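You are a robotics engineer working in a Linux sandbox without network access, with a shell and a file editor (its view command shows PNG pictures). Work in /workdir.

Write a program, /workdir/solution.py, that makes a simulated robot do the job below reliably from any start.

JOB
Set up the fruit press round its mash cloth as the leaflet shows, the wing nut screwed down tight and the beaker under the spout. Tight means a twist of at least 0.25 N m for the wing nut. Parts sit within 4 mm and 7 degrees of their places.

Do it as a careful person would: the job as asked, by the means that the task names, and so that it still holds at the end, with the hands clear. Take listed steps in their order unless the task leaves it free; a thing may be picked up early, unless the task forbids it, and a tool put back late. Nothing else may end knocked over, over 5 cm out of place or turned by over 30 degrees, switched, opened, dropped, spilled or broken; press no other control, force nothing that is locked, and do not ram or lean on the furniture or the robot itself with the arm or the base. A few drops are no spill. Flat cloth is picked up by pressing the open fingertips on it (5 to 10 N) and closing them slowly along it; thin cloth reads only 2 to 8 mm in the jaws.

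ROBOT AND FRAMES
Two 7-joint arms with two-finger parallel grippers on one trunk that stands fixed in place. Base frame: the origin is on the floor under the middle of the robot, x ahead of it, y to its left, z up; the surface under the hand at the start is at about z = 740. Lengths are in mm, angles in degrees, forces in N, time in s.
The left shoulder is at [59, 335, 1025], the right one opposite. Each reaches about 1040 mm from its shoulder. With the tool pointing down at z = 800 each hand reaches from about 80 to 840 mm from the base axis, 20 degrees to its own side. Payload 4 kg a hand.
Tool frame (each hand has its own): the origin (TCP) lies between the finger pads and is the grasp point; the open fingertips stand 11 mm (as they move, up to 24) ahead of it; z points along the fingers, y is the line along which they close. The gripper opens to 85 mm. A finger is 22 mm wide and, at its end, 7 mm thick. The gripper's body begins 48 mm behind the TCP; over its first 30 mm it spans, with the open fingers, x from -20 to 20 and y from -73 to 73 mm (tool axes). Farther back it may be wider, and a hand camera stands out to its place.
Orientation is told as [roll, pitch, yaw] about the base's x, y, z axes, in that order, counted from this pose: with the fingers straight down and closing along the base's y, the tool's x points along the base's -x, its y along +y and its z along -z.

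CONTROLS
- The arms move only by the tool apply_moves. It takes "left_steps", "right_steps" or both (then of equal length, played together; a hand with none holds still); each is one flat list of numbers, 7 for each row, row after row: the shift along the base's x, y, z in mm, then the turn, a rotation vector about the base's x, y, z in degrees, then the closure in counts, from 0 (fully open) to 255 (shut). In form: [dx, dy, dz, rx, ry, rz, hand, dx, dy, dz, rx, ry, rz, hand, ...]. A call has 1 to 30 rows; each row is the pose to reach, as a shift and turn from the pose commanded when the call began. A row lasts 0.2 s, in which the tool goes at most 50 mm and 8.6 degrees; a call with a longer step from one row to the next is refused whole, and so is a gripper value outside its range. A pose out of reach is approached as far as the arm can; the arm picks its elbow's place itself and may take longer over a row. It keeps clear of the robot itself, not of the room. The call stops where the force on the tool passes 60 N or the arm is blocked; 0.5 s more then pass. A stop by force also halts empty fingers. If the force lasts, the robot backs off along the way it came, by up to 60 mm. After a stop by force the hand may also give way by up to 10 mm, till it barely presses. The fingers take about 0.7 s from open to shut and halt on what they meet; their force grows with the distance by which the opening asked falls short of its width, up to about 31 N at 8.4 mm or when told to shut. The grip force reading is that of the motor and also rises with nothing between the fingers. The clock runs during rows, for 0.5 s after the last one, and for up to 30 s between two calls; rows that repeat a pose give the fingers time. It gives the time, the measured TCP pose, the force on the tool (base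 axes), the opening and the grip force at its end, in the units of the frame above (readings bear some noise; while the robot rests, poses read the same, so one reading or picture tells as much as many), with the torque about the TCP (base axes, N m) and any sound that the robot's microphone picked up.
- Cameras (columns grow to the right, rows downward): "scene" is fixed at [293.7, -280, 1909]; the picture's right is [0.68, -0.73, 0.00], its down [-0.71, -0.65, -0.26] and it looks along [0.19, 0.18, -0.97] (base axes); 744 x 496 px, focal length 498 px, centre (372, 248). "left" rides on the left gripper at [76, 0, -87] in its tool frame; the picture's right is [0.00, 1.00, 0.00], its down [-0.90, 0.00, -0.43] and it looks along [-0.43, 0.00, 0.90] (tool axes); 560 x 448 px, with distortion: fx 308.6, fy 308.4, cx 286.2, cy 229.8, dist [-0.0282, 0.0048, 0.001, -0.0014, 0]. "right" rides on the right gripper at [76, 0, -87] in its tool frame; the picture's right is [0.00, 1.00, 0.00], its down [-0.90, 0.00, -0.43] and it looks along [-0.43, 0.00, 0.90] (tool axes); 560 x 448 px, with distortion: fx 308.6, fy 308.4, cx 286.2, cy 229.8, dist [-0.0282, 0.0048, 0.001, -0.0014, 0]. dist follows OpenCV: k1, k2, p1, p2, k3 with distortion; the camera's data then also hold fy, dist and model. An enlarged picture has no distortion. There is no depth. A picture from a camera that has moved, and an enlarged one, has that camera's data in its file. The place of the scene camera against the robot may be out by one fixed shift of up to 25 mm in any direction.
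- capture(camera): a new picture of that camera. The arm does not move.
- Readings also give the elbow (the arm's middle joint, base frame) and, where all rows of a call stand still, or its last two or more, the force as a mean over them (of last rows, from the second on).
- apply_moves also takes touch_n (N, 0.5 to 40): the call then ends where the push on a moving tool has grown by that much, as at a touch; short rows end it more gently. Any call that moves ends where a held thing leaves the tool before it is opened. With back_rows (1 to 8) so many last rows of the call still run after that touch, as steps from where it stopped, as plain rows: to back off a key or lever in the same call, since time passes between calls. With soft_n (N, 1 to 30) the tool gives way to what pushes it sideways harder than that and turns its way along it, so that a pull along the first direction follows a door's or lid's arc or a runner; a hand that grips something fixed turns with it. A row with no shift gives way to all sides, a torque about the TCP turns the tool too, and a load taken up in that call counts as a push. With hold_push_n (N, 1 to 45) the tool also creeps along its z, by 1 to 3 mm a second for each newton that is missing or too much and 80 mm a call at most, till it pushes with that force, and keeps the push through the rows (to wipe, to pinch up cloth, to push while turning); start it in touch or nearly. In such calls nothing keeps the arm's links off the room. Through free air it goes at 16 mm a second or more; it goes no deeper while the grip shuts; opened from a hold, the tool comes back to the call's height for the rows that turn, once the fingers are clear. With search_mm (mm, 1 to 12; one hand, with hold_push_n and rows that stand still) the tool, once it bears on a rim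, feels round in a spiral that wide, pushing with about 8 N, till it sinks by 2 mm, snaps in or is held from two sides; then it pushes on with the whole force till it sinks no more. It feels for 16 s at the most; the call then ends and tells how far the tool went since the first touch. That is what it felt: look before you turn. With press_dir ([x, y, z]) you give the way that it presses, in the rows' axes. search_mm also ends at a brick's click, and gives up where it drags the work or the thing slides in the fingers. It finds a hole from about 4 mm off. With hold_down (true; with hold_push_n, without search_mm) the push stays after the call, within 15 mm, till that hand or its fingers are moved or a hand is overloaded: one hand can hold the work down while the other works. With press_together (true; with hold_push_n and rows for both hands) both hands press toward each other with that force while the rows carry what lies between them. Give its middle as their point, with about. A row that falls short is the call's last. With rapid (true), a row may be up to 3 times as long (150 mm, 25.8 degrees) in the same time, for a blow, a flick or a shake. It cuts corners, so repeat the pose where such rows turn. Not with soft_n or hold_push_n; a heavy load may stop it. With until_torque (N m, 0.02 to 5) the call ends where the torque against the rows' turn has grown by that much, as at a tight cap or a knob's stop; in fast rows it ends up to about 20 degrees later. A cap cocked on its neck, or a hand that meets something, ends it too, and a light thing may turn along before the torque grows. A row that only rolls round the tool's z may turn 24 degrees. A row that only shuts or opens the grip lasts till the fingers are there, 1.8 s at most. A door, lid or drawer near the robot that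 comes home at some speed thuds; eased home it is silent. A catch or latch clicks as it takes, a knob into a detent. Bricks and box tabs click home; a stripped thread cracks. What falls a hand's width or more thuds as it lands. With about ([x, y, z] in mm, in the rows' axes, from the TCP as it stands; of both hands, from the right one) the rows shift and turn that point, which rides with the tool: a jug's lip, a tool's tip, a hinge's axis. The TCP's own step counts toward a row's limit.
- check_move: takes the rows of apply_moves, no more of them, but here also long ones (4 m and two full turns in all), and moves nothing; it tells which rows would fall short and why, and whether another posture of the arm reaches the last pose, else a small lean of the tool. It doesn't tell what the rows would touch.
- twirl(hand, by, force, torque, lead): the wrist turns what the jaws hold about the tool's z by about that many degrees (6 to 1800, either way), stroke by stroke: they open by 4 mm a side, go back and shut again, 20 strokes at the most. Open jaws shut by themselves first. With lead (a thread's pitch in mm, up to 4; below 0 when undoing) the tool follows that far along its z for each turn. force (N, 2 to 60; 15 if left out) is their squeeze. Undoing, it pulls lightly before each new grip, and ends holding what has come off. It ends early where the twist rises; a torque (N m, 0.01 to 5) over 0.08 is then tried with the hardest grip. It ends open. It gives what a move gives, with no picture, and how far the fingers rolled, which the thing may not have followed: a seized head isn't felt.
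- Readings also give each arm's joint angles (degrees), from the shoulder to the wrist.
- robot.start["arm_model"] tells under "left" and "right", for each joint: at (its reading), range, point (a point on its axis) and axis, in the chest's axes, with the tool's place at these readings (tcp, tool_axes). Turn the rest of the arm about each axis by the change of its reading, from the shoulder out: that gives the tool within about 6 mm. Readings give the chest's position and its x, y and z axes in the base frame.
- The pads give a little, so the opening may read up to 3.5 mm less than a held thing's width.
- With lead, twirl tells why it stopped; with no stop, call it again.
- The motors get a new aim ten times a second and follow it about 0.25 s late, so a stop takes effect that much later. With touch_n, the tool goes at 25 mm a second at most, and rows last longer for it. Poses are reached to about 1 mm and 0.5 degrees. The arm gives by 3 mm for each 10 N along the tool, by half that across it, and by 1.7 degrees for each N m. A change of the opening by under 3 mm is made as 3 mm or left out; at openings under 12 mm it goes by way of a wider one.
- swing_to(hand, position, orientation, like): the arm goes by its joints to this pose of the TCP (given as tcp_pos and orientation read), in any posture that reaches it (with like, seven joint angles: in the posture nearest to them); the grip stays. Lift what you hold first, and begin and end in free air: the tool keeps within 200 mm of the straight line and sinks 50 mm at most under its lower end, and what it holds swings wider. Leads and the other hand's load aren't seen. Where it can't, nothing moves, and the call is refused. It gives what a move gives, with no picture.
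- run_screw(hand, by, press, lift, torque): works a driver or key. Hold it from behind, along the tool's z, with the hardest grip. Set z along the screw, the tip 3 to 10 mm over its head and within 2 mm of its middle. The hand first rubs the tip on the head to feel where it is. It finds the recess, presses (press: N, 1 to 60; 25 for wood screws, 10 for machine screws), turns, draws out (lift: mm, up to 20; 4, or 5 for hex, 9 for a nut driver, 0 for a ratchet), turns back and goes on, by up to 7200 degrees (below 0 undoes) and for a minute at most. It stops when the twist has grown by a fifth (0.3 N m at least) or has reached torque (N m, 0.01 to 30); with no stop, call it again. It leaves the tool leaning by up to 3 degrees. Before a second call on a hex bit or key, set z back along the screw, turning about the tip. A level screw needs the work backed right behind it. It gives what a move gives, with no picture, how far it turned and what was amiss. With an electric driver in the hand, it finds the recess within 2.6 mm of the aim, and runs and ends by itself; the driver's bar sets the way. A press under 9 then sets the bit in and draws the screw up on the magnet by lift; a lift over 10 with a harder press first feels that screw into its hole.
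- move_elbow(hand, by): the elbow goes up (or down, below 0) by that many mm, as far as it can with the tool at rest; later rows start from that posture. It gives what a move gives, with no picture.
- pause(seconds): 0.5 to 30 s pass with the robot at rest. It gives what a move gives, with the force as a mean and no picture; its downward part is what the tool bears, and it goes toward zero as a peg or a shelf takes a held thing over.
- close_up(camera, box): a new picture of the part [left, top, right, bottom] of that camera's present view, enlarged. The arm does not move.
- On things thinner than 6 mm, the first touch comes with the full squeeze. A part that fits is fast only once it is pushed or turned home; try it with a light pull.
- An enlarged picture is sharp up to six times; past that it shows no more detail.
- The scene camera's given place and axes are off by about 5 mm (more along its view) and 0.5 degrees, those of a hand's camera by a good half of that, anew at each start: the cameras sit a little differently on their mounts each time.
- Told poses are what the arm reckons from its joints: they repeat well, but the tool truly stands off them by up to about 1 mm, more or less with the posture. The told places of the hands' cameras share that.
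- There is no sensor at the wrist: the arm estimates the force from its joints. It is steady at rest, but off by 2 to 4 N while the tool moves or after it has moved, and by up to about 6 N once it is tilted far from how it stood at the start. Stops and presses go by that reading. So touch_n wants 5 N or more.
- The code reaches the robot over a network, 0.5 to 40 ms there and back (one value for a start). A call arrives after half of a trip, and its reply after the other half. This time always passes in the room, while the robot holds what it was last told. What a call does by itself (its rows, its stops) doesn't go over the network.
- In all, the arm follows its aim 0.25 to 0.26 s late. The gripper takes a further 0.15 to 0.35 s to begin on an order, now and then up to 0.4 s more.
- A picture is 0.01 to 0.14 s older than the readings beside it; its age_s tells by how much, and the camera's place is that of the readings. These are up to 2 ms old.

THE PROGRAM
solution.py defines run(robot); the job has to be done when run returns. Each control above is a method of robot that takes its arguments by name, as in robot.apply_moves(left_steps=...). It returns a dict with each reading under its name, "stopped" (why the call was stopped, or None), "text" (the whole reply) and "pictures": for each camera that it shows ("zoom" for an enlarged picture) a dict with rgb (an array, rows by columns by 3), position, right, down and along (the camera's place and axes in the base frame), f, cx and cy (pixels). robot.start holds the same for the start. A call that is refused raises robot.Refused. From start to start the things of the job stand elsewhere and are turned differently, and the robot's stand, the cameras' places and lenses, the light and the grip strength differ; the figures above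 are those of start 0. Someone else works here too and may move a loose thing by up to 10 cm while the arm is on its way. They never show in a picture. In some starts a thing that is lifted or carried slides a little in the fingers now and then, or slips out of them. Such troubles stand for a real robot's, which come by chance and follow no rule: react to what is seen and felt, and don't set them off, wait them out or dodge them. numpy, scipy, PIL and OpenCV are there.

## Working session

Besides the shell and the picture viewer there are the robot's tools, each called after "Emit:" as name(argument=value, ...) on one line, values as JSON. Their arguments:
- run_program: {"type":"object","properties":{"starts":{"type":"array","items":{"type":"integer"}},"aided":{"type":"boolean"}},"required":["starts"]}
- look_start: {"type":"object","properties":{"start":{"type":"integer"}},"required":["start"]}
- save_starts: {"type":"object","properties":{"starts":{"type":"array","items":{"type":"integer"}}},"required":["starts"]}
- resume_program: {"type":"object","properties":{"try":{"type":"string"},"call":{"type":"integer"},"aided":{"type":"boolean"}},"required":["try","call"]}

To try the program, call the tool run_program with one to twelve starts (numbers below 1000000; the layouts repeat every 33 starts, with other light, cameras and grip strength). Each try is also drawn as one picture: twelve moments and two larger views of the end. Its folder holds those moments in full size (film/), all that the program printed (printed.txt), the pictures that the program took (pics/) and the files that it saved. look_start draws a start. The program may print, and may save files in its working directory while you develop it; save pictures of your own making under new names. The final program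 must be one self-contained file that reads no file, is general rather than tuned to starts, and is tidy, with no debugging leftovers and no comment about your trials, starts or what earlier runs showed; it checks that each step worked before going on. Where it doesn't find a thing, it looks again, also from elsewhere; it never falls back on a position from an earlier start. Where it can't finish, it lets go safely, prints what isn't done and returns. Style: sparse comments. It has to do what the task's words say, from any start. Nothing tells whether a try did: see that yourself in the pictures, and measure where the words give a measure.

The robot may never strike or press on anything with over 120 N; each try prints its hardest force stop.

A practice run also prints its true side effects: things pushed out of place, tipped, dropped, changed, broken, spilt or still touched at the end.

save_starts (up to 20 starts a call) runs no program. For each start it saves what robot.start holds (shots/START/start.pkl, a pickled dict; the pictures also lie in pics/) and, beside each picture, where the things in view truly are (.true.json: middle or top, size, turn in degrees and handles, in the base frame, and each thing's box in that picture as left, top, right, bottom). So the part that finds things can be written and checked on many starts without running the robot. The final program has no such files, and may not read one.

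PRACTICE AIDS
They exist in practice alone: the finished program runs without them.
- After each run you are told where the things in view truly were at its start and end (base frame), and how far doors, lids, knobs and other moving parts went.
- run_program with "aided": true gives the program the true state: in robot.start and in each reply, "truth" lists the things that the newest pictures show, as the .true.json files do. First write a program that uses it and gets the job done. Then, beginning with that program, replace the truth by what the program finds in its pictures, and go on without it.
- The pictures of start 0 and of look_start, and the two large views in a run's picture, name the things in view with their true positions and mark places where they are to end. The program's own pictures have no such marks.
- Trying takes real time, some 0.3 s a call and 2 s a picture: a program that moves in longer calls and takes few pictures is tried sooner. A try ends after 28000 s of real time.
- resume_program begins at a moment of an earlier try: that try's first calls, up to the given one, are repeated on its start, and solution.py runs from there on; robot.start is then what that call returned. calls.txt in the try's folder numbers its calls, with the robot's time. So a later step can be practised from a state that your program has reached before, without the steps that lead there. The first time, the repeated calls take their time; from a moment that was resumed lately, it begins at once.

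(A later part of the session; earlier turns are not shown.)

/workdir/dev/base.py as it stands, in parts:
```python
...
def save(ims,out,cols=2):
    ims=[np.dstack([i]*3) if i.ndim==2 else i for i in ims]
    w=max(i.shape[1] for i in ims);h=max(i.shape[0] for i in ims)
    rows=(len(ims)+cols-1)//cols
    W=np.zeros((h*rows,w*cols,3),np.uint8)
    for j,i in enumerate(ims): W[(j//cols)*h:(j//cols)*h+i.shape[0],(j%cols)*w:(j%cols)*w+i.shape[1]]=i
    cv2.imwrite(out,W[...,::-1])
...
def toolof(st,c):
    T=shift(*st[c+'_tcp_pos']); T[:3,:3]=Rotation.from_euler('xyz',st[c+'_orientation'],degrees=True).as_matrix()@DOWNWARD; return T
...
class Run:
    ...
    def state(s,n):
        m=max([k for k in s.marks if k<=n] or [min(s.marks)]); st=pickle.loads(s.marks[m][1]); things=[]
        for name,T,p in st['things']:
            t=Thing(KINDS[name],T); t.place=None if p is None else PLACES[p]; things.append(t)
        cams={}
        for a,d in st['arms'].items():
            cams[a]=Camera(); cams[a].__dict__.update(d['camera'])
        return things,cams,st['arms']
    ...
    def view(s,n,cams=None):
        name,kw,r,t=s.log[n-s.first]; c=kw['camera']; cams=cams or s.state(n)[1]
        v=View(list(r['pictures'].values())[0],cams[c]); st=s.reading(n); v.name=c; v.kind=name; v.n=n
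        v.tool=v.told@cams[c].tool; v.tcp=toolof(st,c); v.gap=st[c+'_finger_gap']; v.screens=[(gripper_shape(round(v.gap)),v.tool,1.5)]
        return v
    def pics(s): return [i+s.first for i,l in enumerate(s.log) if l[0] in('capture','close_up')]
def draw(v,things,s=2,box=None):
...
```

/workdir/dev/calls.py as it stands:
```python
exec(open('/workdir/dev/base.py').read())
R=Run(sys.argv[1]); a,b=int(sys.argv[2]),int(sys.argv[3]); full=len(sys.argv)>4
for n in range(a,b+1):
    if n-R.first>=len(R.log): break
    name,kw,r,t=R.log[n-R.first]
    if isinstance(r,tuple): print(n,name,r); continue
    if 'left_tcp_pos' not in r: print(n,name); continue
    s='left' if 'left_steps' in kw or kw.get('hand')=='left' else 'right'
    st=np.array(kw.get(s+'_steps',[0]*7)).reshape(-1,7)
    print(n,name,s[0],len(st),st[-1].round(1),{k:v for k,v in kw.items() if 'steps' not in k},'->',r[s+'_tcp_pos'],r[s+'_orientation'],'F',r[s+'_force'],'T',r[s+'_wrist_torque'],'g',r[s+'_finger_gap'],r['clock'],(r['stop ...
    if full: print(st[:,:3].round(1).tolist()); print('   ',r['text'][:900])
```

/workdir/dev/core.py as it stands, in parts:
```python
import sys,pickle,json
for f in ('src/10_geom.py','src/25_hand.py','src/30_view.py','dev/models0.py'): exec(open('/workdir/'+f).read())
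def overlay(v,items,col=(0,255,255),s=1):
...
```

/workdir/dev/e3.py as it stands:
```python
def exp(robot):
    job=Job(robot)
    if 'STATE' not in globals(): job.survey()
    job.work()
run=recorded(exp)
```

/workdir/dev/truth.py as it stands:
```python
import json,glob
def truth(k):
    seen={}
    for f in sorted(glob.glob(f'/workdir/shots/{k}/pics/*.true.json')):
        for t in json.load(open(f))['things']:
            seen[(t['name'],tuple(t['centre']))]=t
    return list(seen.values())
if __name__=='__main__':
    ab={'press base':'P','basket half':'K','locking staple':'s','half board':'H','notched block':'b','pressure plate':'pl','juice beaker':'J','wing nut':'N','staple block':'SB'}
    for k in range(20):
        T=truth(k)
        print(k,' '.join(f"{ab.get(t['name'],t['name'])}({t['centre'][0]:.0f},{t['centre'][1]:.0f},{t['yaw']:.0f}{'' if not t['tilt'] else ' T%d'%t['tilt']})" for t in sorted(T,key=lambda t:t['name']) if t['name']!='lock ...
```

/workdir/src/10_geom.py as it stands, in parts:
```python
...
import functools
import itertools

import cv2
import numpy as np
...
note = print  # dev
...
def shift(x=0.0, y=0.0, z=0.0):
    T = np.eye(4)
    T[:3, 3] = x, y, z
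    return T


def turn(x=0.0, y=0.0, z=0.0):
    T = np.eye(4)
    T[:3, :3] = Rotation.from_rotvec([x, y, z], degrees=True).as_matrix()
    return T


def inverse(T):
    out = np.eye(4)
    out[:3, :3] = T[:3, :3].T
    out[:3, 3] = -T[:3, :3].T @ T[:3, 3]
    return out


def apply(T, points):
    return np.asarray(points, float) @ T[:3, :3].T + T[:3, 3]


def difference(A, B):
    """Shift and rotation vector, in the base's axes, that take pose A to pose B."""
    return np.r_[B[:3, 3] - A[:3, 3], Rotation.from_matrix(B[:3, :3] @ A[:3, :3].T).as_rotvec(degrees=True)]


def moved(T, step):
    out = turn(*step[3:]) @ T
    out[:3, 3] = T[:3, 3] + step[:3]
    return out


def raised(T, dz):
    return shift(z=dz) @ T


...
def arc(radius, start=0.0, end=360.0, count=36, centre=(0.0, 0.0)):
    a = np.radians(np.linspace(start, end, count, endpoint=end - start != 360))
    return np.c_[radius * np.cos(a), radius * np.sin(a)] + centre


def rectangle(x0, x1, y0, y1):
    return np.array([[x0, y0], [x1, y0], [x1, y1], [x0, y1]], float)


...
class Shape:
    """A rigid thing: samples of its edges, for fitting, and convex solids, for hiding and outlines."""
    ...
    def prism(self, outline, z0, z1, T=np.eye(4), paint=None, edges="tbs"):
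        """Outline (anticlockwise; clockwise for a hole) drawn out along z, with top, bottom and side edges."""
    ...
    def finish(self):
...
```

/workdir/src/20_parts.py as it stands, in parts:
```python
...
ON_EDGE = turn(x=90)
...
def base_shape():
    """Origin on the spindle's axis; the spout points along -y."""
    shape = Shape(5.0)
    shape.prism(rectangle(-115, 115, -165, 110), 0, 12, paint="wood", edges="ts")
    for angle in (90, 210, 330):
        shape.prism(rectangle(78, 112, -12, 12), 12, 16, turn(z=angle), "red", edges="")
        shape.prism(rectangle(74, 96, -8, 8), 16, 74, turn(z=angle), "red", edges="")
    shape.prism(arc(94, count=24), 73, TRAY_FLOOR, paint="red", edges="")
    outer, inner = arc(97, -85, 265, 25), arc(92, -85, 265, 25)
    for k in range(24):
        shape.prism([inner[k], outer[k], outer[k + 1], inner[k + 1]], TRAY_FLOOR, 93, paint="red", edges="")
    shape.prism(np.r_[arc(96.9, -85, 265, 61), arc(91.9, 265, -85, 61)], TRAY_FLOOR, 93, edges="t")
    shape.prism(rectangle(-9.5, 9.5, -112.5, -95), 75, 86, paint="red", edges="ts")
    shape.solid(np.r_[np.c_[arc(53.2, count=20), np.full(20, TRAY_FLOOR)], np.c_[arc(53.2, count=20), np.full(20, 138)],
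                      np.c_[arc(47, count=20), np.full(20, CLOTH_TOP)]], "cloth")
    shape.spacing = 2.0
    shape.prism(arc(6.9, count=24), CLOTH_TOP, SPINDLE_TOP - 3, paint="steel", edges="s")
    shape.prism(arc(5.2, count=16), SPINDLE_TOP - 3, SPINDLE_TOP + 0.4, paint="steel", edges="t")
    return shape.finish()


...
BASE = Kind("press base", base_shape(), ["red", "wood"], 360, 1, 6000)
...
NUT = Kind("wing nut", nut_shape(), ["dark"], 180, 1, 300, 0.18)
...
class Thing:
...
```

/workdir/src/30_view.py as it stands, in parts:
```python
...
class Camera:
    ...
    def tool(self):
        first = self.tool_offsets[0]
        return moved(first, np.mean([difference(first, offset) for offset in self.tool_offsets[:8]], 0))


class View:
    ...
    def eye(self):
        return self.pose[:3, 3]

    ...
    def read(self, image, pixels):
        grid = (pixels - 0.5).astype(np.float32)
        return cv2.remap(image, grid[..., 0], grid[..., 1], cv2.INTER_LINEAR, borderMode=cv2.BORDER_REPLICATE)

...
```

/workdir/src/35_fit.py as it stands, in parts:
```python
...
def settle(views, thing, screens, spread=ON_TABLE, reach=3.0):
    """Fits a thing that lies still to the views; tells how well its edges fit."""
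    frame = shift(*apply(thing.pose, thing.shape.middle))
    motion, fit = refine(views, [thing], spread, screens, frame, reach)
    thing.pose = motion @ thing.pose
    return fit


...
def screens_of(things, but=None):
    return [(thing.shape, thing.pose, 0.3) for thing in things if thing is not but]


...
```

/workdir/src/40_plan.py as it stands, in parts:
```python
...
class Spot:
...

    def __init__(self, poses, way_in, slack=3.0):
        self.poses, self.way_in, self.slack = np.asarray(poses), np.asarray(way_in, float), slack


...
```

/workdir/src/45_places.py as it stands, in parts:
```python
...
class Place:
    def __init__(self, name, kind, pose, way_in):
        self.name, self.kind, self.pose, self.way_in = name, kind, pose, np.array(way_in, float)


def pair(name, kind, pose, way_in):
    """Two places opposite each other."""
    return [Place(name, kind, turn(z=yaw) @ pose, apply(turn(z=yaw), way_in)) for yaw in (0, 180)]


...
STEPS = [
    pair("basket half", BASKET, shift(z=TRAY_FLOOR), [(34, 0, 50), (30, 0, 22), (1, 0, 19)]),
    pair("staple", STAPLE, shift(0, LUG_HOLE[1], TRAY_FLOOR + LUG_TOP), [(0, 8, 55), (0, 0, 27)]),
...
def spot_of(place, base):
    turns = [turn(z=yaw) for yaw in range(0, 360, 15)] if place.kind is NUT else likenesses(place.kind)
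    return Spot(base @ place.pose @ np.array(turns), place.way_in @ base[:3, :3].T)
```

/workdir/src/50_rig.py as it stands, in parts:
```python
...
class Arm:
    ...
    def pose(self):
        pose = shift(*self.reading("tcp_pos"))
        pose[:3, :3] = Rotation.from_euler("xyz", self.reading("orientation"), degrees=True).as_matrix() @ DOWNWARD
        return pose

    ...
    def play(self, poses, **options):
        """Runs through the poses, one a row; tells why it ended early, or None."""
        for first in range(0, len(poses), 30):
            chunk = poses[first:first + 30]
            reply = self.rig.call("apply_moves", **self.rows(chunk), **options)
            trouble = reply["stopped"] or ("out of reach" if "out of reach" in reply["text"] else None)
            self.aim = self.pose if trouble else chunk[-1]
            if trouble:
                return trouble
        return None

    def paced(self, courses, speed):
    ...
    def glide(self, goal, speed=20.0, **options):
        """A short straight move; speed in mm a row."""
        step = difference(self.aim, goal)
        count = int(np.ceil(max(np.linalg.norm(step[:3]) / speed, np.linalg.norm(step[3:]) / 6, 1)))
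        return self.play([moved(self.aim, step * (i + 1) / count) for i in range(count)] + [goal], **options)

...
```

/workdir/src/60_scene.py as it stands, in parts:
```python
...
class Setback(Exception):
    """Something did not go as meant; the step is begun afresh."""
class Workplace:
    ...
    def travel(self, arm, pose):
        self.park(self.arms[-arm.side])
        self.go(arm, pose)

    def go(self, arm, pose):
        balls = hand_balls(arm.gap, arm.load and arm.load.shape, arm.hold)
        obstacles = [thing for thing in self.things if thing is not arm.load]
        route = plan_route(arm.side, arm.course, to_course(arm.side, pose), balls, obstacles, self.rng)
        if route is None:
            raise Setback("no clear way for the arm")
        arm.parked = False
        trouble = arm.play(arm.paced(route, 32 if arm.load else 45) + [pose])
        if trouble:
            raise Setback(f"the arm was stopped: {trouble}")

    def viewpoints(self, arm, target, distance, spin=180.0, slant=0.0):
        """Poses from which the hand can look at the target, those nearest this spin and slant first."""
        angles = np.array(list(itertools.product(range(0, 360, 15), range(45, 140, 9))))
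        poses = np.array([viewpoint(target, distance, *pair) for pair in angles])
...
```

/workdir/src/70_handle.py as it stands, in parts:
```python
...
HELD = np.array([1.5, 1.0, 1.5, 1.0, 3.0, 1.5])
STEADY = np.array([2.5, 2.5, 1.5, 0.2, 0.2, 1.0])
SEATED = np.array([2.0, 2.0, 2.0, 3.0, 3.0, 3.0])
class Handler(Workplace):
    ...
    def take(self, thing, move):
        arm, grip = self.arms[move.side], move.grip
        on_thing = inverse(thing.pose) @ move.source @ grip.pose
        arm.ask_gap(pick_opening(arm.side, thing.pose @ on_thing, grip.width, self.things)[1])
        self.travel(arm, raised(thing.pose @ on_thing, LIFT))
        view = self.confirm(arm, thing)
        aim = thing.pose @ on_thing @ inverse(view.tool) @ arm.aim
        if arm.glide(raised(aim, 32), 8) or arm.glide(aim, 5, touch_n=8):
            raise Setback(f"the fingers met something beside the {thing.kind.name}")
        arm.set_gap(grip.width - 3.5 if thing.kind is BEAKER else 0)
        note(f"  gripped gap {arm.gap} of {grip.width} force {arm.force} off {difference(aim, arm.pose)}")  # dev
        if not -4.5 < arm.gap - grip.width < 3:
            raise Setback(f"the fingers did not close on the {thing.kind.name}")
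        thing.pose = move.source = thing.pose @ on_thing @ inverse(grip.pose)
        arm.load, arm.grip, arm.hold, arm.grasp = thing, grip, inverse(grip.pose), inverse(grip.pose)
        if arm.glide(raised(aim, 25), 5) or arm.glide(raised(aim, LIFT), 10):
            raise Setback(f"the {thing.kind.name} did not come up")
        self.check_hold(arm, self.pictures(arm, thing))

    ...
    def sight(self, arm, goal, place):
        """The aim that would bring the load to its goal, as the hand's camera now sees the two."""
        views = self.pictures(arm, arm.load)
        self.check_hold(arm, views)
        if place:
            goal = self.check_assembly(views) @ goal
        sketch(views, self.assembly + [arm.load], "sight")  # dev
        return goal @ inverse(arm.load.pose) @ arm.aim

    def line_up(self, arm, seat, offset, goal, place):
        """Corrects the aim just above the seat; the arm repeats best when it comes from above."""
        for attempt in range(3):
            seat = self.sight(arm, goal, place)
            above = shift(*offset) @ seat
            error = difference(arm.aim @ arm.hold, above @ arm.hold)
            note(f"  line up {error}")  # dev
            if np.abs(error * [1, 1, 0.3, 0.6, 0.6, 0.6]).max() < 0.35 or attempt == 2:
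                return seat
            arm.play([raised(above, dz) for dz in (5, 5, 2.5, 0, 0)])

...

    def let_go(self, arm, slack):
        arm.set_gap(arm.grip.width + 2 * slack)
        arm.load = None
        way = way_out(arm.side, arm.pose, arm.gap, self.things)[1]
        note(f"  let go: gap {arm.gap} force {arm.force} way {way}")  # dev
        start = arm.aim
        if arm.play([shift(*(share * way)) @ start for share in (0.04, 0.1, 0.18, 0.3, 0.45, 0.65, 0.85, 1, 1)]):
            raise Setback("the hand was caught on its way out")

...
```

View /tmp/a.png

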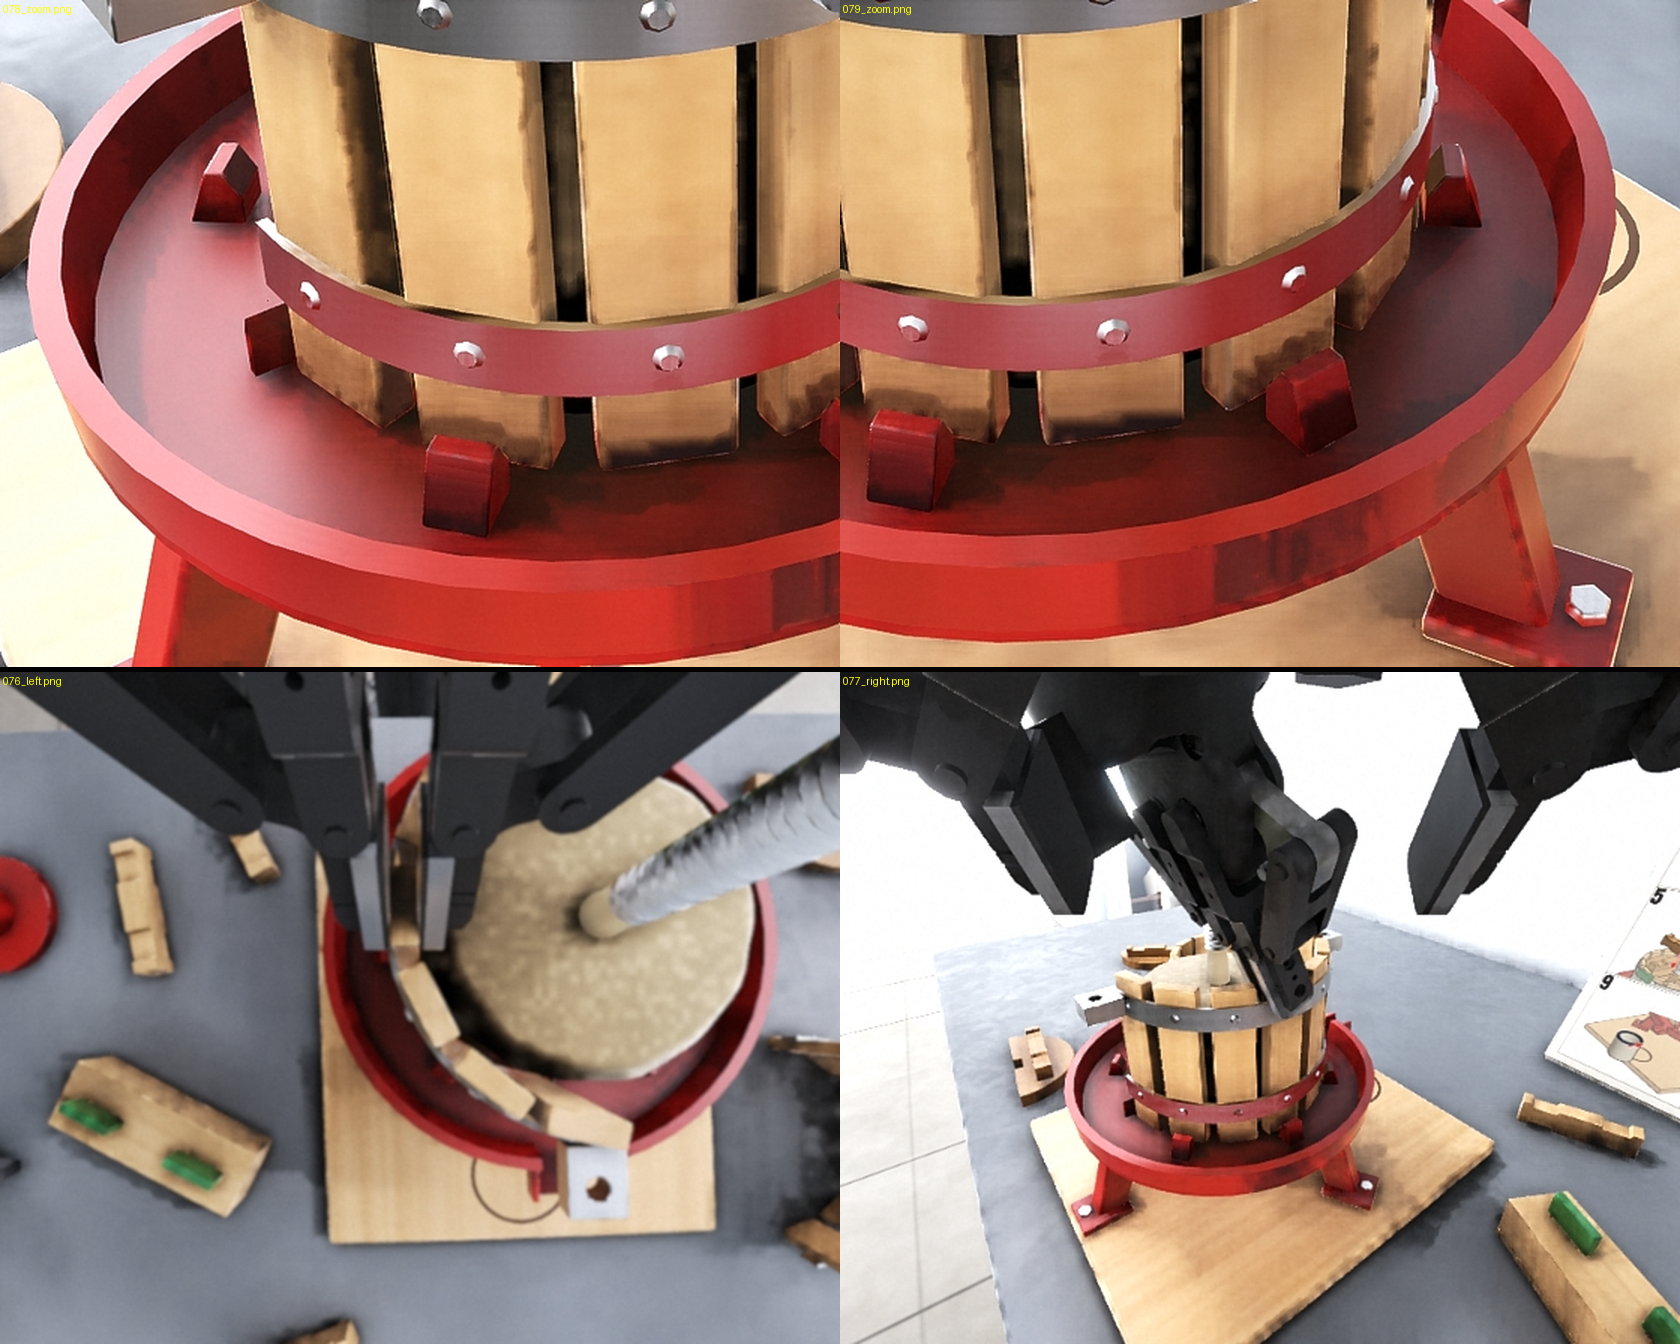

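```bash
cd /workdir; cat > /tmp/m.py <<'EOF'
exec(open('/workdir/dev/base.py').read())
R0=Run('011'); things,cams,arms=R0.state(50); R=Run('012')
base=[t for t in things if t.kind is BASE][0]; b=things[arms['left']['load']]
place=shift(z=78)@turn(z=180)
def rel(): return difference(np.eye(4),inverse(place)@inverse(base.pose)@b.pose)
print('believed',rel()); B0,b0=base.pose,b.pose
print(R.pics())
for ns in ([53,54],[56,57],[59,60],[63,64,65]):
    base.pose,b.pose=B0,raised(b0,-16.5 if ns[0]==63 else 0)
    V=[R.view(n,cams) for n in ns]
    for it in range(2):
        f1=settle(V,base,screens_of([b]),np.array([3,3,3,.1,.1,.3]),3); f2=settle(V,b,screens_of([base]),np.array([3,3,3,2,2,2]),3)
    print(ns,rel(),round(f1,2),round(f2,2),difference(B0,base.pose))
ex=Shape(0.7)
for k in(1,-1): ex.prism(rectangle(-1.25,1.25,*sorted((55*k,68*k))),78,90,paint='red')
for a in (0,50.4,-50.4,180,129.6,-129.6): ex.prism([(65.8,78),(74,78),(72,90),(69.5,90),(65.8,83)],-4,4,turn(z=a)@ON_EDGE,'red')
ex.finish(); E=Thing(BASE,base.pose); E.shape=ex
save([draw(V[1],[E,base,b],1.7)[::-1,::-1],draw(V[2],[E,base,b],1.7)[::-1,::-1]],'/tmp/a.png',2)
base.pose,b.pose=B0,b0
for n in (51,62):
    v=R.view(n,cams); b.pose=v.tool@arms['left']['hold']; base.pose=B0
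    f2=settle([v],b,screens_of([base]),np.array([3,3,3,2,2,2]),2)
    for sp in ([3,3,3,.2,.2,1],[3,3,1,.05,.05,.3]):
        base.pose=B0; f1=settle([v],base,screens_of([b]),np.array(sp),3); print(n,rel(),f1,f2)
EOF
python /tmp/m.py
```

```text
believed [ 1.59  0.58 18.59 -0.01 -0.48 -0.09]
[51, 53, 54, 56, 57, 59, 60, 62, 63, 64, 65]
[53, 54] [-0.37  1.24 18.85  0.47  0.17 -0.17] 0.71 0.57 [ 1.18 -0.48  0.2   0.12 -0.05 -0.46]
[56, 57] [-0.64  1.43 18.48  0.49  0.03 -1.08] 0.7 0.55 [ 1.64 -1.42 -0.22 -0.04 -0.22  0.52]
[59, 60] [-0.2   1.74 18.76  0.58 -0.02 -1.68] 0.71 0.57 [ 2.02 -1.22 -0.15  0.01 -0.29  0.89]
[63, 64, 65] [-0.35  1.65  4.45  0.74  0.16 -1.6 ] 0.72 0.62 [ 1.73 -1.44 -0.06 -0.06 -0.22  0.88]
51 [ 0.88  0.92 18.78  0.25 -0.09 -0.19] 0.8295497571502455 0.739084666697613
51 [ 0.83  0.86 18.78  0.27 -0.2  -0.18] 0.8074075573747568 0.739084666697613
62 [ 0.73  0.65  2.59  0.16 -0.03 -0.17] 0.8633068809661925 0.7364938274823871
62 [ 0.66  0.56  2.69  0.2  -0.2  -0.14] 0.8505996710542831 0.7364938274823871
```

View /tmp/a.png

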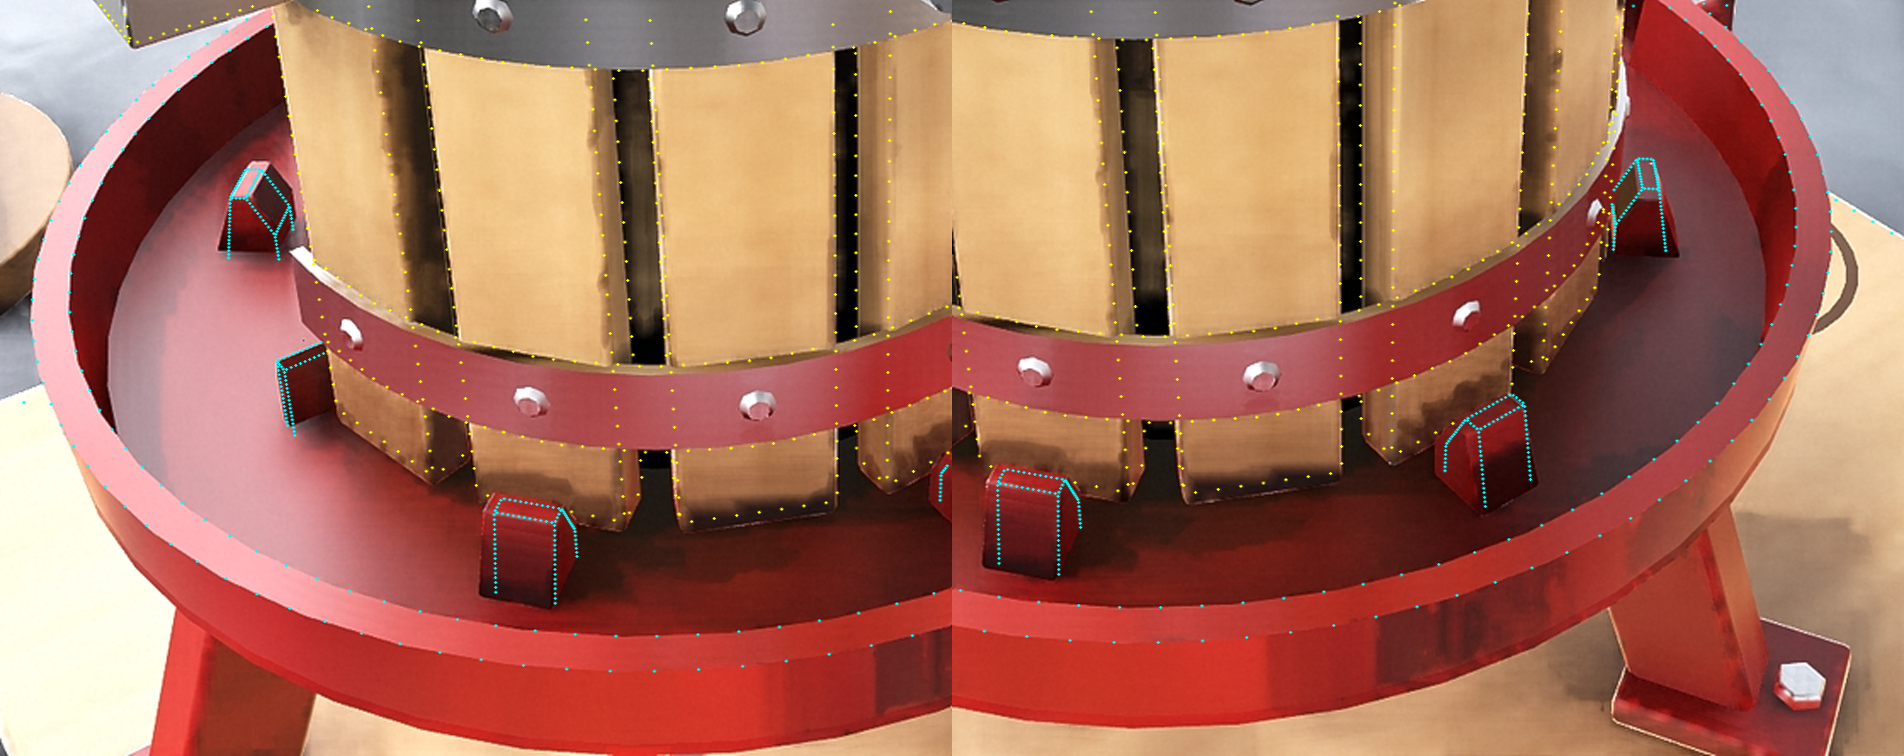

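```bash
cd /workdir; python dev/calls.py 011 42 82 | grep -v capture | cut -c1-190; python - <<'EOF'
exec(open('/workdir/dev/base.py').read())
R=Run('011')
for n in R.pics():
    if n>32:
        v=R.view(n); print(n,difference(v.tool,v.tcp),list(R.log[n][2]['pictures'].values())[0].get('age_s'))
EOF
```

```text
42 apply_moves l 7 [   0.     0.  -142.3   -0.    -0.     0.   255. ] {} -> [483.0, -59.0, 969.1] [1.1, 23.6, -179.5] F [-2.0, 0.7, -0.7] T [-0.1, -0.3, 0.0] g 8.3 110.3 
44 apply_moves l 7 [  0.    3.4 -28.4   0.1  -0.4  -0.2 255. ] {'touch_n': 10} -> [482.5, -55.5, 940.8] [0.7, 23.9, 179.9] F [-2.0, 0.6, -0.5] T [0.02, -0.27, 0.0] g 8.3 112.5 
45 apply_moves l 7 [ -0.7  29.   -3.    0.    0.    0.  255. ] {'touch_n': 10} -> [482.5, -26.5, 937.8] [0.7, 23.9, 179.9] F [-0.3, -0.6, 1.0] T [0.09, -0.01, 0.02] g 8.3 114.5 
47 apply_moves l 5 [ -0.9   1.7  -1.   -0.3  -0.2   0.1 255. ] {} -> [481.2, -25.0, 936.5] [1.1, 24.2, -179.9] F [-1.3, -1.6, 0.2] T [0.23, -0.27, 0.04] g 8.3 116.2 
49 apply_moves l 5 [  0.2   0.3  -0.1   0.1  -0.    0.  255. ] {} -> [481.9, -24.6, 937.2] [1.2, 24.2, -179.9] F [-1.5, 0.3, -0.8] T [-0.01, -0.33, -0.04] g 8.3 118.1 
51 apply_moves l 10 [ -0.5   0.9 -21.6   0.1   0.    0.1 255. ] {'touch_n': 8} -> [481.3, -24.8, 928.5] [0.8, 24.4, 179.9] F [-1.4, -3.2, -0.3] T [0.34, -0.16, -0.03] g 8.3 120.1 stopped in 
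52 apply_moves l 4 [ -0.4   0.1  12.6   0.1   0.1   0.3 255. ] {} -> [481.0, -23.5, 940.8] [0.9, 24.4, -179.6] F [-1.9, 0.4, -1.4] T [-0.01, -0.34, -0.06] g 8.3 121.4 
53 apply_moves l 3 [  0.   0.  -5.   0.   0.   0. 255.] {} -> [481.0, -23.5, 936.0] [0.6, 24.1, -179.8] F [-1.3, -1.0, 0.0] T [0.02, -0.32, -0.04] g 8.3 122.5 
55 apply_moves l 5 [  0.1  -1.    0.7  -0.4  -0.9  -0.3 255. ] {} -> [480.4, -24.6, 936.1] [1.2, 25.2, -179.6] F [-1.5, 0.7, -0.3] T [-0.21, -0.24, -0.01] g 8.3 124.3 
57 apply_moves l 5 [  1.2  -0.3  -0.6   0.4  -0.   -0.1 255. ] {} -> [481.8, -24.6, 935.8] [0.4, 25.1, -179.9] F [-1.3, -0.9, -0.1] T [-0.01, -0.24, 0.05] g 8.3 126.2 
59 apply_moves l 10 [  0.7   0.7 -20.6  -0.2  -0.1  -0.  255. ] {'touch_n': 8} -> [483.3, -25.0, 928.7] [0.9, 25.4, -179.8] F [-0.4, -1.3, 1.2] T [-0.08, -0.09, 0.03] g 8.3 128.2 stopped in 
60 apply_moves l 4 [ -1.3  -1.3  12.9  -0.    0.   -0.3 255. ] {} -> [481.2, -25.5, 941.4] [1.0, 25.5, 179.8] F [0.0, 1.3, 1.2] T [-0.23, -0.08, -0.05] g 8.3 129.5 
61 apply_moves l 3 [  0.   0.  -5.   0.   0.   0. 255.] {} -> [481.7, -25.4, 936.0] [1.0, 25.5, 179.8] F [-0.5, 0.6, -0.7] T [-0.13, -0.25, -0.01] g 8.3 130.7 
63 apply_moves l 5 [  0.1   0.3  -3.3   1.3  -2.1   0.9 255. ] {} -> [481.8, -25.4, 932.8] [-0.3, 27.4, -179.8] F [-0.7, -0.1, -1.8] T [-0.07, -0.35, 0.1] g 8.3 132.5 
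65 apply_moves l 5 [ -0.4   0.9   2.2  -0.5   0.1  -0.5 255. ] {} -> [481.2, -24.7, 934.8] [-0.1, 27.3, 179.7] F [-2.2, 0.6, -0.7] T [-0.07, -0.4, -0.02] g 8.3 134.3 
67 apply_moves l 10 [ -0.8   1.3 -21.   -0.1   0.1   0.1 255. ] {'touch_n': 8} -> [480.4, -24.2, 929.4] [0.0, 27.3, 179.8] F [-1.0, -0.6, -1.4] T [-0.05, -0.2, 0.04] g 8.3 136.2 stopped in r
68 apply_moves l 4 [  1.6  -0.6  11.   -0.2   0.    0.1 255. ] {} -> [481.8, -23.1, 940.7] [0.1, 27.3, 179.8] F [-2.7, -1.9, 0.0] T [0.16, -0.33, 0.02] g 7.9 137.5 
69 apply_moves l 3 [  0.   0.  -5.  -0.   0.  -0. 255.] {} -> [481.8, -23.2, 935.1] [0.4, 27.0, -179.7] F [-2.3, -0.2, 0.3] T [0.0, -0.24, -0.06] g 7.9 138.6 
71 apply_moves l 5 [ -0.1  -1.6  -0.3   1.1  -1.1  -0.1 255. ] {} -> [482.0, -25.2, 934.6] [-0.9, 28.2, 179.8] F [-2.9, 1.0, 0.0] T [-0.17, -0.4, -0.09] g 7.9 140.4 
73 apply_moves l 10 [ -0.5   2.5 -20.6  -0.2   0.   -0.3 255. ] {'touch_n': 8} -> [481.8, -24.5, 929.7] [-0.6, 28.2, 179.3] F [-0.4, -1.8, 1.9] T [-0.22, 0.0, -0.08] g 7.9 142.3 stopped in r
74 apply_moves l 4 [ -0.4  -1.4  10.9   0.2  -0.2  -0.  255. ] {} -> [480.5, -24.2, 940.7] [-0.8, 28.2, 179.3] F [-1.3, 0.7, -1.5] T [-0.1, -0.34, -0.04] g 7.9 143.6 
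75 apply_moves l 3 [  0.   0.  -5.  -0.   0.  -0. 255.] {} -> [481.1, -24.4, 935.2] [-0.8, 28.2, 179.3] F [-1.7, 1.8, 0.9] T [-0.19, -0.15, -0.07] g 7.9 144.7 
77 apply_moves l 5 [  0.7  -0.5  -1.    0.2  -0.9   0.4 255. ] {} -> [481.1, -24.7, 933.7] [-1.1, 29.2, 179.7] F [-1.1, -0.5, 1.2] T [-0.07, -0.1, 0.06] g 7.9 146.6 
79 apply_moves l 5 [  0.7   0.1   0.9  -0.1   0.    0.  255. ] {} -> [482.1, -24.7, 934.9] [-1.0, 29.0, 179.8] F [-1.7, -1.4, 0.8] T [-0.02, -0.04, 0.05] g 7.9 148.4 
81 apply_moves l 10 [ -0.6  -0.4 -21.6   0.4  -0.4  -0.2 255. ] {'touch_n': 8} -> [482.9, -25.9, 928.8] [-0.9, 29.9, 179.3] F [-1.4, -1.7, 0.5] T [0.0, -0.32, -0.03] g 7.9 150.4 stopped in r
82 apply_moves l 4 [ -0.7  -0.8  11.1   0.4   0.2   0.1 255. ] {} -> [481.4, -25.7, 939.1] [-1.7, 29.5, 178.8] F [-0.6, -1.4, 1.6] T [0.09, -0.04, 0.03] g 7.9 151.7 
34 [-0.52  0.35  0.17  0.07 -0.   -0.03] 0.029
40 [-0.69  0.17 -0.11  0.11 -0.07 -0.05] 0.051
43 [ 0.11 -0.01 -0.04  0.03 -0.04 -0.06] 0.04
46 [ 0.14 -0.23  0.16  0.07 -0.04  0.  ] 0.031
48 [-0.2  -0.08 -0.05  0.05 -0.    0.02] 0.038
50 [ 0.01 -0.06  0.22  0.01 -0.01  0.  ] 0.046
54 [-0.16 -0.29  0.42  0.07  0.07  0.01] 0.045
56 [ 0.21 -0.47 -0.    0.02 -0.02 -0.  ] 0.019
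58 [-0.12 -0.16  0.29  0.07  0.04  0.04] 0.023
62 [ 0.14 -0.04 -0.12 -0.01 -0.02 -0.03] 0.042
64 [ 0.36  0.03  0.09  0.   -0.02  0.01] 0.046
66 [ 0.24  0.18 -0.03  0.05  0.03 -0.03] 0.02
70 [ 0.32  0.02  0.29  0.05 -0.02  0.  ] 0.025
72 [ 0.08 -0.25 -0.02  0.06 -0.01  0.01] 0.019
76 [ 0.12 -0.09 -0.11  0.03  0.02  0.  ] 0.037
78 [ 0.29 -0.05  0.31  0.02 -0.04  0.  ] 0.041
80 [ 0.13  0.14 -0.06  0.07 -0.02 -0.  ] 0.049
```

```bash
cd /workdir; python - <<'EOF'
exec(open('/workdir/dev/base.py').read())
R=Run('011'); aim=toolof(R.log[0][2],'left')
for n,(name,kw,r,t) in enumerate(R.log):
    if name=='apply_moves' and 'left_steps' in kw:
        st=np.array(kw['left_steps']).reshape(-1,7); aim=moved(aim,st[-1,:6]); P=toolof(r,'left')
        if r['stopped']: aim=P
        if n>30: print(n,difference(aim,P),r['left_force'],r['left_wrist_torque'],'STOP' if r['stopped'] else '')
EOF
```

```text
32 [-0.07  0.21  0.34 -0.32 -0.08 -0.  ] [1.3, 0.1, 1.3] [-0.12, 0.07, 0.0] 
33 [ 0.02  0.4   0.19  0.11 -0.05 -0.26] [0.3, 2.0, 2.4] [-0.34, 0.01, -0.11] 
35 [-0.33  0.46 -0.   -0.15  0.18  0.06] [0.1, -0.6, 3.9] [-0.18, 0.11, -0.03] 
36 [-0.13 -0.04  0.4  -0.15  0.18  0.06] [0.5, -0.6, 3.5] [-0.23, 0.06, -0.05] 
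37 [-0.03 -0.04  0.5  -0.3   0.03  0.08] [1.0, -0.5, 3.6] [-0.29, 0.01, -0.03] 
38 [ 0.27 -0.34 -0.2  -0.27  0.12  0.02] [-1.2, -0.2, 2.0] [-0.28, -0.19, -0.05] 
39 [-0.13 -0.24 -0.1  -0.2   0.   -0.02] [-1.1, -0.2, 0.0] [-0.08, -0.24, -0.11] 
41 [ 0.01  0.32  0.06 -0.29  0.12  0.17] [-0.7, 1.4, 1.4] [-0.24, 0.02, -0.13] 
42 [ 0.11  0.02 -0.17 -0.29  0.12  0.17] [-2.0, 0.7, -0.7] [-0.1, -0.3, 0.0] 
44 [-0.4   0.07 -0.04 -0.04  0.18 -0.08] [-2.0, 0.6, -0.5] [0.02, -0.27, 0.0] 
45 [ 0.35  0.08 -0.03 -0.04  0.18 -0.08] [-0.3, -0.6, 1.0] [0.09, -0.01, 0.02] 
47 [-0.04 -0.12 -0.32 -0.1   0.08 -0.13] [-1.3, -1.6, 0.2] [0.23, -0.27, 0.04] 
49 [ 0.5  -0.01  0.5  -0.31  0.12 -0.19] [-1.5, 0.3, -0.8] [-0.01, -0.33, -0.04] 
51 [0. 0. 0. 0. 0. 0.] [-1.4, -3.2, -0.3] [0.34, -0.16, -0.03] STOP
52 [ 0.1   1.19 -0.31 -0.16 -0.09  0.14] [-1.9, 0.4, -1.4] [-0.01, -0.34, -0.06] 
53 [ 0.1   1.19 -0.11  0.12  0.21  0.07] [-1.3, -1.0, 0.0] [0.02, -0.32, -0.04] 
55 [-0.65  1.04 -0.74 -0.05  0.05  0.31] [-1.5, 0.7, -0.3] [-0.21, -0.24, -0.01] 
57 [-0.46  1.32 -0.41  0.25  0.19  0.41] [-1.3, -0.9, -0.1] [-0.01, -0.24, 0.05] 
59 [0. 0. 0. 0. 0. 0.] [-0.4, -1.3, 1.2] [-0.08, -0.09, 0.03] STOP
60 [-0.83  0.75 -0.18 -0.04 -0.11 -0.11] [0.0, 1.3, 1.2] [-0.23, -0.08, -0.05] 
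61 [-0.33  0.85 -0.58 -0.04 -0.11 -0.11] [-0.5, 0.6, -0.7] [-0.13, -0.25, -0.01] 
63 [-0.35  0.57 -0.44 -0.16  0.13  0.  ] [-0.7, -0.1, -1.8] [-0.07, -0.35, 0.1] 
65 [-0.56  0.32 -0.6   0.17  0.1  -0.13] [-2.2, 0.6, -0.7] [-0.07, -0.4, -0.02] 
67 [0. 0. 0. 0. 0. 0.] [-1.0, -0.6, -1.4] [-0.05, -0.2, 0.04] STOP
68 [-0.18  1.66  0.28  0.13 -0.02 -0.18] [-2.7, -1.9, 0.0] [0.16, -0.33, 0.02] 
69 [-0.18  1.56 -0.32 -0.14  0.28  0.18] [-2.3, -0.2, 0.3] [0.0, -0.24, -0.06] 
71 [ 0.11  1.2  -0.52 -0.06  0.2   0.39] [-2.9, 1.0, 0.0] [-0.17, -0.4, -0.09] 
73 [0. 0. 0. 0. 0. 0.] [-0.4, -1.8, 1.9] [-0.22, 0.0, -0.08] STOP
74 [-0.88  1.68  0.14  0.01  0.17  0.11] [-1.3, 0.7, -1.5] [-0.1, -0.34, -0.04] 
75 [-0.28  1.48 -0.36  0.01  0.17  0.11] [-1.7, 1.8, 0.9] [-0.19, -0.15, -0.07] 
77 [-1.01  1.69 -0.86  0.07  0.05  0.23] [-1.1, -0.5, 1.2] [-0.07, -0.1, 0.06] 
79 [-0.69  1.59 -0.57  0.09  0.25  0.28] [-1.7, -1.4, 0.8] [-0.02, -0.04, 0.05] 
81 [0. 0. 0. 0. 0. 0.] [-1.4, -1.7, 0.5] [0.0, -0.32, -0.03] STOP
82 [-0.77  0.97 -0.75  0.34  0.17 -0.16] [-0.6, -1.4, 1.6] [0.09, -0.04, 0.03] 
83 [-0.97  0.87 -1.25  0.43  0.27 -0.11] [-0.6, -1.5, 1.2] [0.25, 0.03, 0.11] 
```

```bash
cd /workdir; python - <<'EOF'
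p='src/10_geom.py'; s=open(p).read()
s=s.replace("import itertools\n","import itertools\nimport re\n")
open(p,'w').write(s)

p='src/20_parts.py'; s=open(p).read()
s=s.replace("arc(96.9, -85, 265, 61), arc(91.9, 265, -85, 61)","arc(96.9, -85, 265, 61), arc(91.6, 265, -85, 61)")
open(p,'w').write(s)

p='src/50_rig.py'; s=open(p).read()
s=s.replace('''            self.aim = self.pose if trouble else chunk[-1]
            if trouble:
                return trouble
        return None
''','''            self.aim = self.halted_on([self.aim] + list(chunk), trouble) if trouble else chunk[-1]
            if trouble:
                return trouble
        return None

    def halted_on(self, poses, trouble):
        """After a stop the commanded pose lies on the line of the row in which it came."""
        row = re.search(r"row (\\d+)", trouble)
        if row and 0 < int(row[1]) < len(poses):
            weights = np.array([1, 1, 1, 3, 3, 3]) ** 2
            for k in range(int(row[1]), 0, -1):
                line = difference(poses[k - 1], poses[k])
                if line @ line > 0.01:
                    share = (difference(poses[k - 1], self.pose) * weights) @ line / ((line * weights) @ line)
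                    aim = moved(poses[k - 1], share * line)
                    return aim if np.abs(difference(aim, self.pose)).max() < 3 else self.pose
        return self.pose
''')
open(p,'w').write(s)

p='src/60_scene.py'; s=open(p).read()
s=s.replace('''            raise Setback(f"the arm was stopped: {trouble}")
''','''            raise Setback(f"the arm was stopped: {trouble}")
        if (np.abs(difference(arm.aim, arm.pose)) > [1.3, 1.3, 1.3, 0.8, 0.8, 0.8]).any():
            note("resync", difference(arm.aim, arm.pose))  # dev
            arm.aim = arm.pose
''')
open(p,'w').write(s)

p='src/40_plan.py'; s=open(p).read()
s=s.replace('''    def __init__(self, poses, way_in, slack=3.0):
        self.poses, self.way_in, self.slack = np.asarray(poses), np.asarray(way_in, float), slack
''','''    def __init__(self, poses, way_in, entry=((0, 0, 0),), slack=3.0):
        self.poses, self.way_in, self.slack = np.asarray(poses), np.asarray(way_in, float), slack
        self.entry = np.r_[self.way_in[-1:], entry]

    def at_height(self, z):
        """The shift on the last stretch of the way in, at this height above the seat."""
        return np.array([*(np.interp(z, self.entry[::-1, 2], self.entry[::-1, k]) for k in (0, 1)), z])
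''')
open(p,'w').write(s)

p='src/45_places.py'; s=open(p).read()
s=s.replace('''    def __init__(self, name, kind, pose, way_in):
        self.name, self.kind, self.pose, self.way_in = name, kind, pose, np.array(way_in, float)


def pair(name, kind, pose, way_in):
    """Two places opposite each other."""
    return [Place(name, kind, turn(z=yaw) @ pose, apply(turn(z=yaw), way_in)) for yaw in (0, 180)]
''','''    """A part's pose in the press, its way there through the air, and its way on while it slides in."""

    def __init__(self, name, kind, pose, way_in, entry=((0, 0, 0),)):
        self.name, self.kind, self.pose = name, kind, pose
        self.way_in, self.entry = np.array(way_in, float), np.array(entry, float)


def pair(name, kind, pose, way_in, entry=((0, 0, 0),)):
    """Two places opposite each other."""
    return [Place(name, kind, T @ pose, apply(T, way_in), apply(T, entry)) for T in (turn(z=0), turn(z=180))]
''')
s=s.replace("[(34, 0, 50), (30, 0, 22), (1, 0, 19)])","[(34, 0, 50), (30, 0, 22), (2.5, 0, 19)],\n         [(2.5, 0, 9), (0.5, 0, 4), (0.3, 0, 0)])")
s=s.replace("place.way_in @ base[:3, :3].T)","place.way_in @ base[:3, :3].T, place.entry @ base[:3, :3].T)")
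open(p,'w').write(s)

p='src/70_handle.py'; s=open(p).read()
s=s.replace("STEADY = np.array([2.5, 2.5, 1.5, 0.2, 0.2, 1.0])","STEADY = np.array([2.0, 2.0, 0.8, 0.06, 0.06, 0.5])")
s=s.replace("aim = thing.pose @ on_thing @ inverse(view.tool) @ arm.aim","aim = thing.pose @ on_thing @ inverse(view.tool) @ arm.pose")
s=s.replace("return goal @ inverse(arm.load.pose) @ arm.aim","return goal @ inverse(arm.load.pose) @ moved(arm.pose, 0.3 * difference(arm.pose, arm.aim))")
i=s.index("    def line_up("); j=s.index("    def let_go(")
s=s[:i]+'''    def line_up(self, arm, spot, goal, place):
        """Brings the load over its seat; gives the aim at which it would sit there."""
        for attempt in range(3):
            seat = self.sight(arm, goal, place)
            error = difference(arm.aim @ arm.hold, shift(*spot.way_in[-1]) @ seat @ arm.hold)
            note(f"  line up {error} lag {difference(arm.aim, arm.pose)}")  # dev
            if np.abs(error).max() < 1.5 or attempt == 2:
                return seat
            arm.glide(shift(*spot.way_in[-1]) @ seat, 3)

    def lower(self, arm, spot, seat, force):
        """Lowers the load till it bears; tells how far above the seat that was."""
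        top = arm.aim[2, 3] - seat[2, 3]
        heights = [top] + [z for z in (*range(46, 12, -4), 12, 10, 8, 6, 4, 2, 0.5, -1, -1) if z < top - 1]
        stopped = arm.play([shift(*spot.at_height(z)) @ seat for z in heights], touch_n=force)
        note(f"  lowered: {(stopped or '')[:18]} left {arm.pose[2, 3] - seat[2, 3]:.1f} force {arm.force} lag {difference(arm.aim, arm.pose)}")  # dev
        return arm.pose[2, 3] - seat[2, 3]

    def put(self, arm, spot, goal, place=None):
        thing = arm.load
        self.travel(arm, shift(*spot.way_in[0]) @ goal @ inverse(arm.hold))
        if place:
            goal = inverse(self.base.pose) @ goal
        seat = self.sight(arm, goal, place)
        for offset in spot.way_in[1:]:
            if arm.glide(shift(*offset) @ seat, 5, touch_n=10):
                raise Setback(f"the {thing.kind.name} met something on its way in")
        for miss in ((0, 0), (1, 0), (-1, 0), (0, 1), (0, -1)):
            seat = self.line_up(arm, spot, goal, place)
            mark("lower")  # dev
            if self.lower(arm, spot, self.base.pose @ shift(*miss) @ inverse(self.base.pose) @ seat, 9) < 2.5:
                break
            arm.glide(shift(*spot.way_in[-1]) @ seat, 5)
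        else:
            raise Setback(f"the {thing.kind.name} does not go into its place")
        note("  seat error", difference(arm.pose @ arm.hold, self.sight(arm, goal, place) @ arm.hold))  # dev
        thing.pose = self.base.pose @ goal if place else goal
        if thing.kind is not NUT:
            self.let_go(arm, spot.slack)

'''+s[j:]
open(p,'w').write(s)
EOF
python dev/res.py runs/011_start2 31 dev/e3.py
```

```text
step
```

Emit:
resume_program(try="011_start2", call=31)

```text
start 2: the program ran to its end; ended at 176 s after 76 calls; force stops 0; side effects: press staple1 is still touched; picture: runs/013_start2/film.png
truly, at the start (base frame, mm): press base middle [516.0, 35.0, 863.0], turned 91.0 degrees; basket half middle [599.0, 227.0, 786.0], turned 94.0 degrees; locking staple middle [603.0, -146.0, 767.0], turned -117.0 degrees; basket half middle [442.0, 443.0, 786.0], turned -15.0 degrees; locking staple middle [574.0, -203.0, 767.0], turned -117.0 degrees; half board middle [408.0, 237.0, 753.0], turned -5.0 degrees; half board middle [607.0, 417.0, 753.0], turned -121.0 degrees; notched block middle [399.0, -132.0, 750.0], turned -153.0 degrees; notched block middle [730.0, -102.0, 750.0], turned -68.0 degrees; notched block middle [535.0, -416.0, 750.0], turned -131.0 degrees; notched block middle [453.0, -191.0, 750.0], turned 11.0 degrees; pressure plate middle [454.0, -289.0, 750.0], turned 59.0 degrees; juice beaker middle [735.0, -333.0, 766.0], turned 54.0 degrees; wing nut middle [611.0, -306.0, 755.0], turned -90.0 degrees; staple block middle [588.0, -175.0, 755.0], turned -117.0 degrees
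truly, at the end (base frame, mm): press base middle [516.0, 35.0, 863.0], turned 91.0 degrees; basket half middle [489.0, 67.0, 864.0], turned 91.0 degrees; locking staple middle [603.0, -146.0, 767.0], turned -117.0 degrees; basket half middle [490.0, 2.0, 864.0], turned -89.0 degrees; locking staple middle [415.0, 33.0, 922.0], turned -89.0 degrees; half board middle [408.0, 237.0, 753.0], turned -5.0 degrees; half board middle [607.0, 417.0, 753.0], turned -121.0 degrees; notched block middle [399.0, -132.0, 750.0], turned -153.0 degrees; notched block middle [730.0, -102.0, 750.0], turned -68.0 degrees; notched block middle [535.0, -416.0, 750.0], turned -131.0 degrees; notched block middle [453.0, -191.0, 750.0], turned 11.0 degrees; pressure plate middle [454.0, -289.0, 750.0], turned 59.0 degrees; juice beaker middle [735.0, -333.0, 766.0], turned 54.0 degrees; wing nut middle [611.0, -306.0, 755.0], turned -90.0 degrees; staple block middle [588.0, -175.0, 755.0], turned -117.0 degrees
Traceback (most recent call last):
  File "solution.py", line 1700, in run
    try: fn(r)
         ~~^^^
  File "solution.py", line 1708, in exp
    job.work()
    ~~~~~~~~^^
  File "solution.py", line 1647, in work
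    self.serve(self.open_places(step))
    ~~~~~~~~~~^^^^^^^^^^^^^^^^^^^^^^^^
  File "solution.py", line 1636, in serve
    self.put(arm, spot_of(place, self.base.pose), move.target, place)
    ~~~~~~~~^^^^^^^^^^^^^^^^^^^^^^^^^^^^^^^^^^^^^^^^^^^^^^^^^^^^^^^^^
  File "solution.py", line 1575, in put
    raise Setback(f"the {thing.kind.name} does not go into its place")
<run_path>.Setback: the staple does not go into its place
calls 107 real time 130 cpu 8
```

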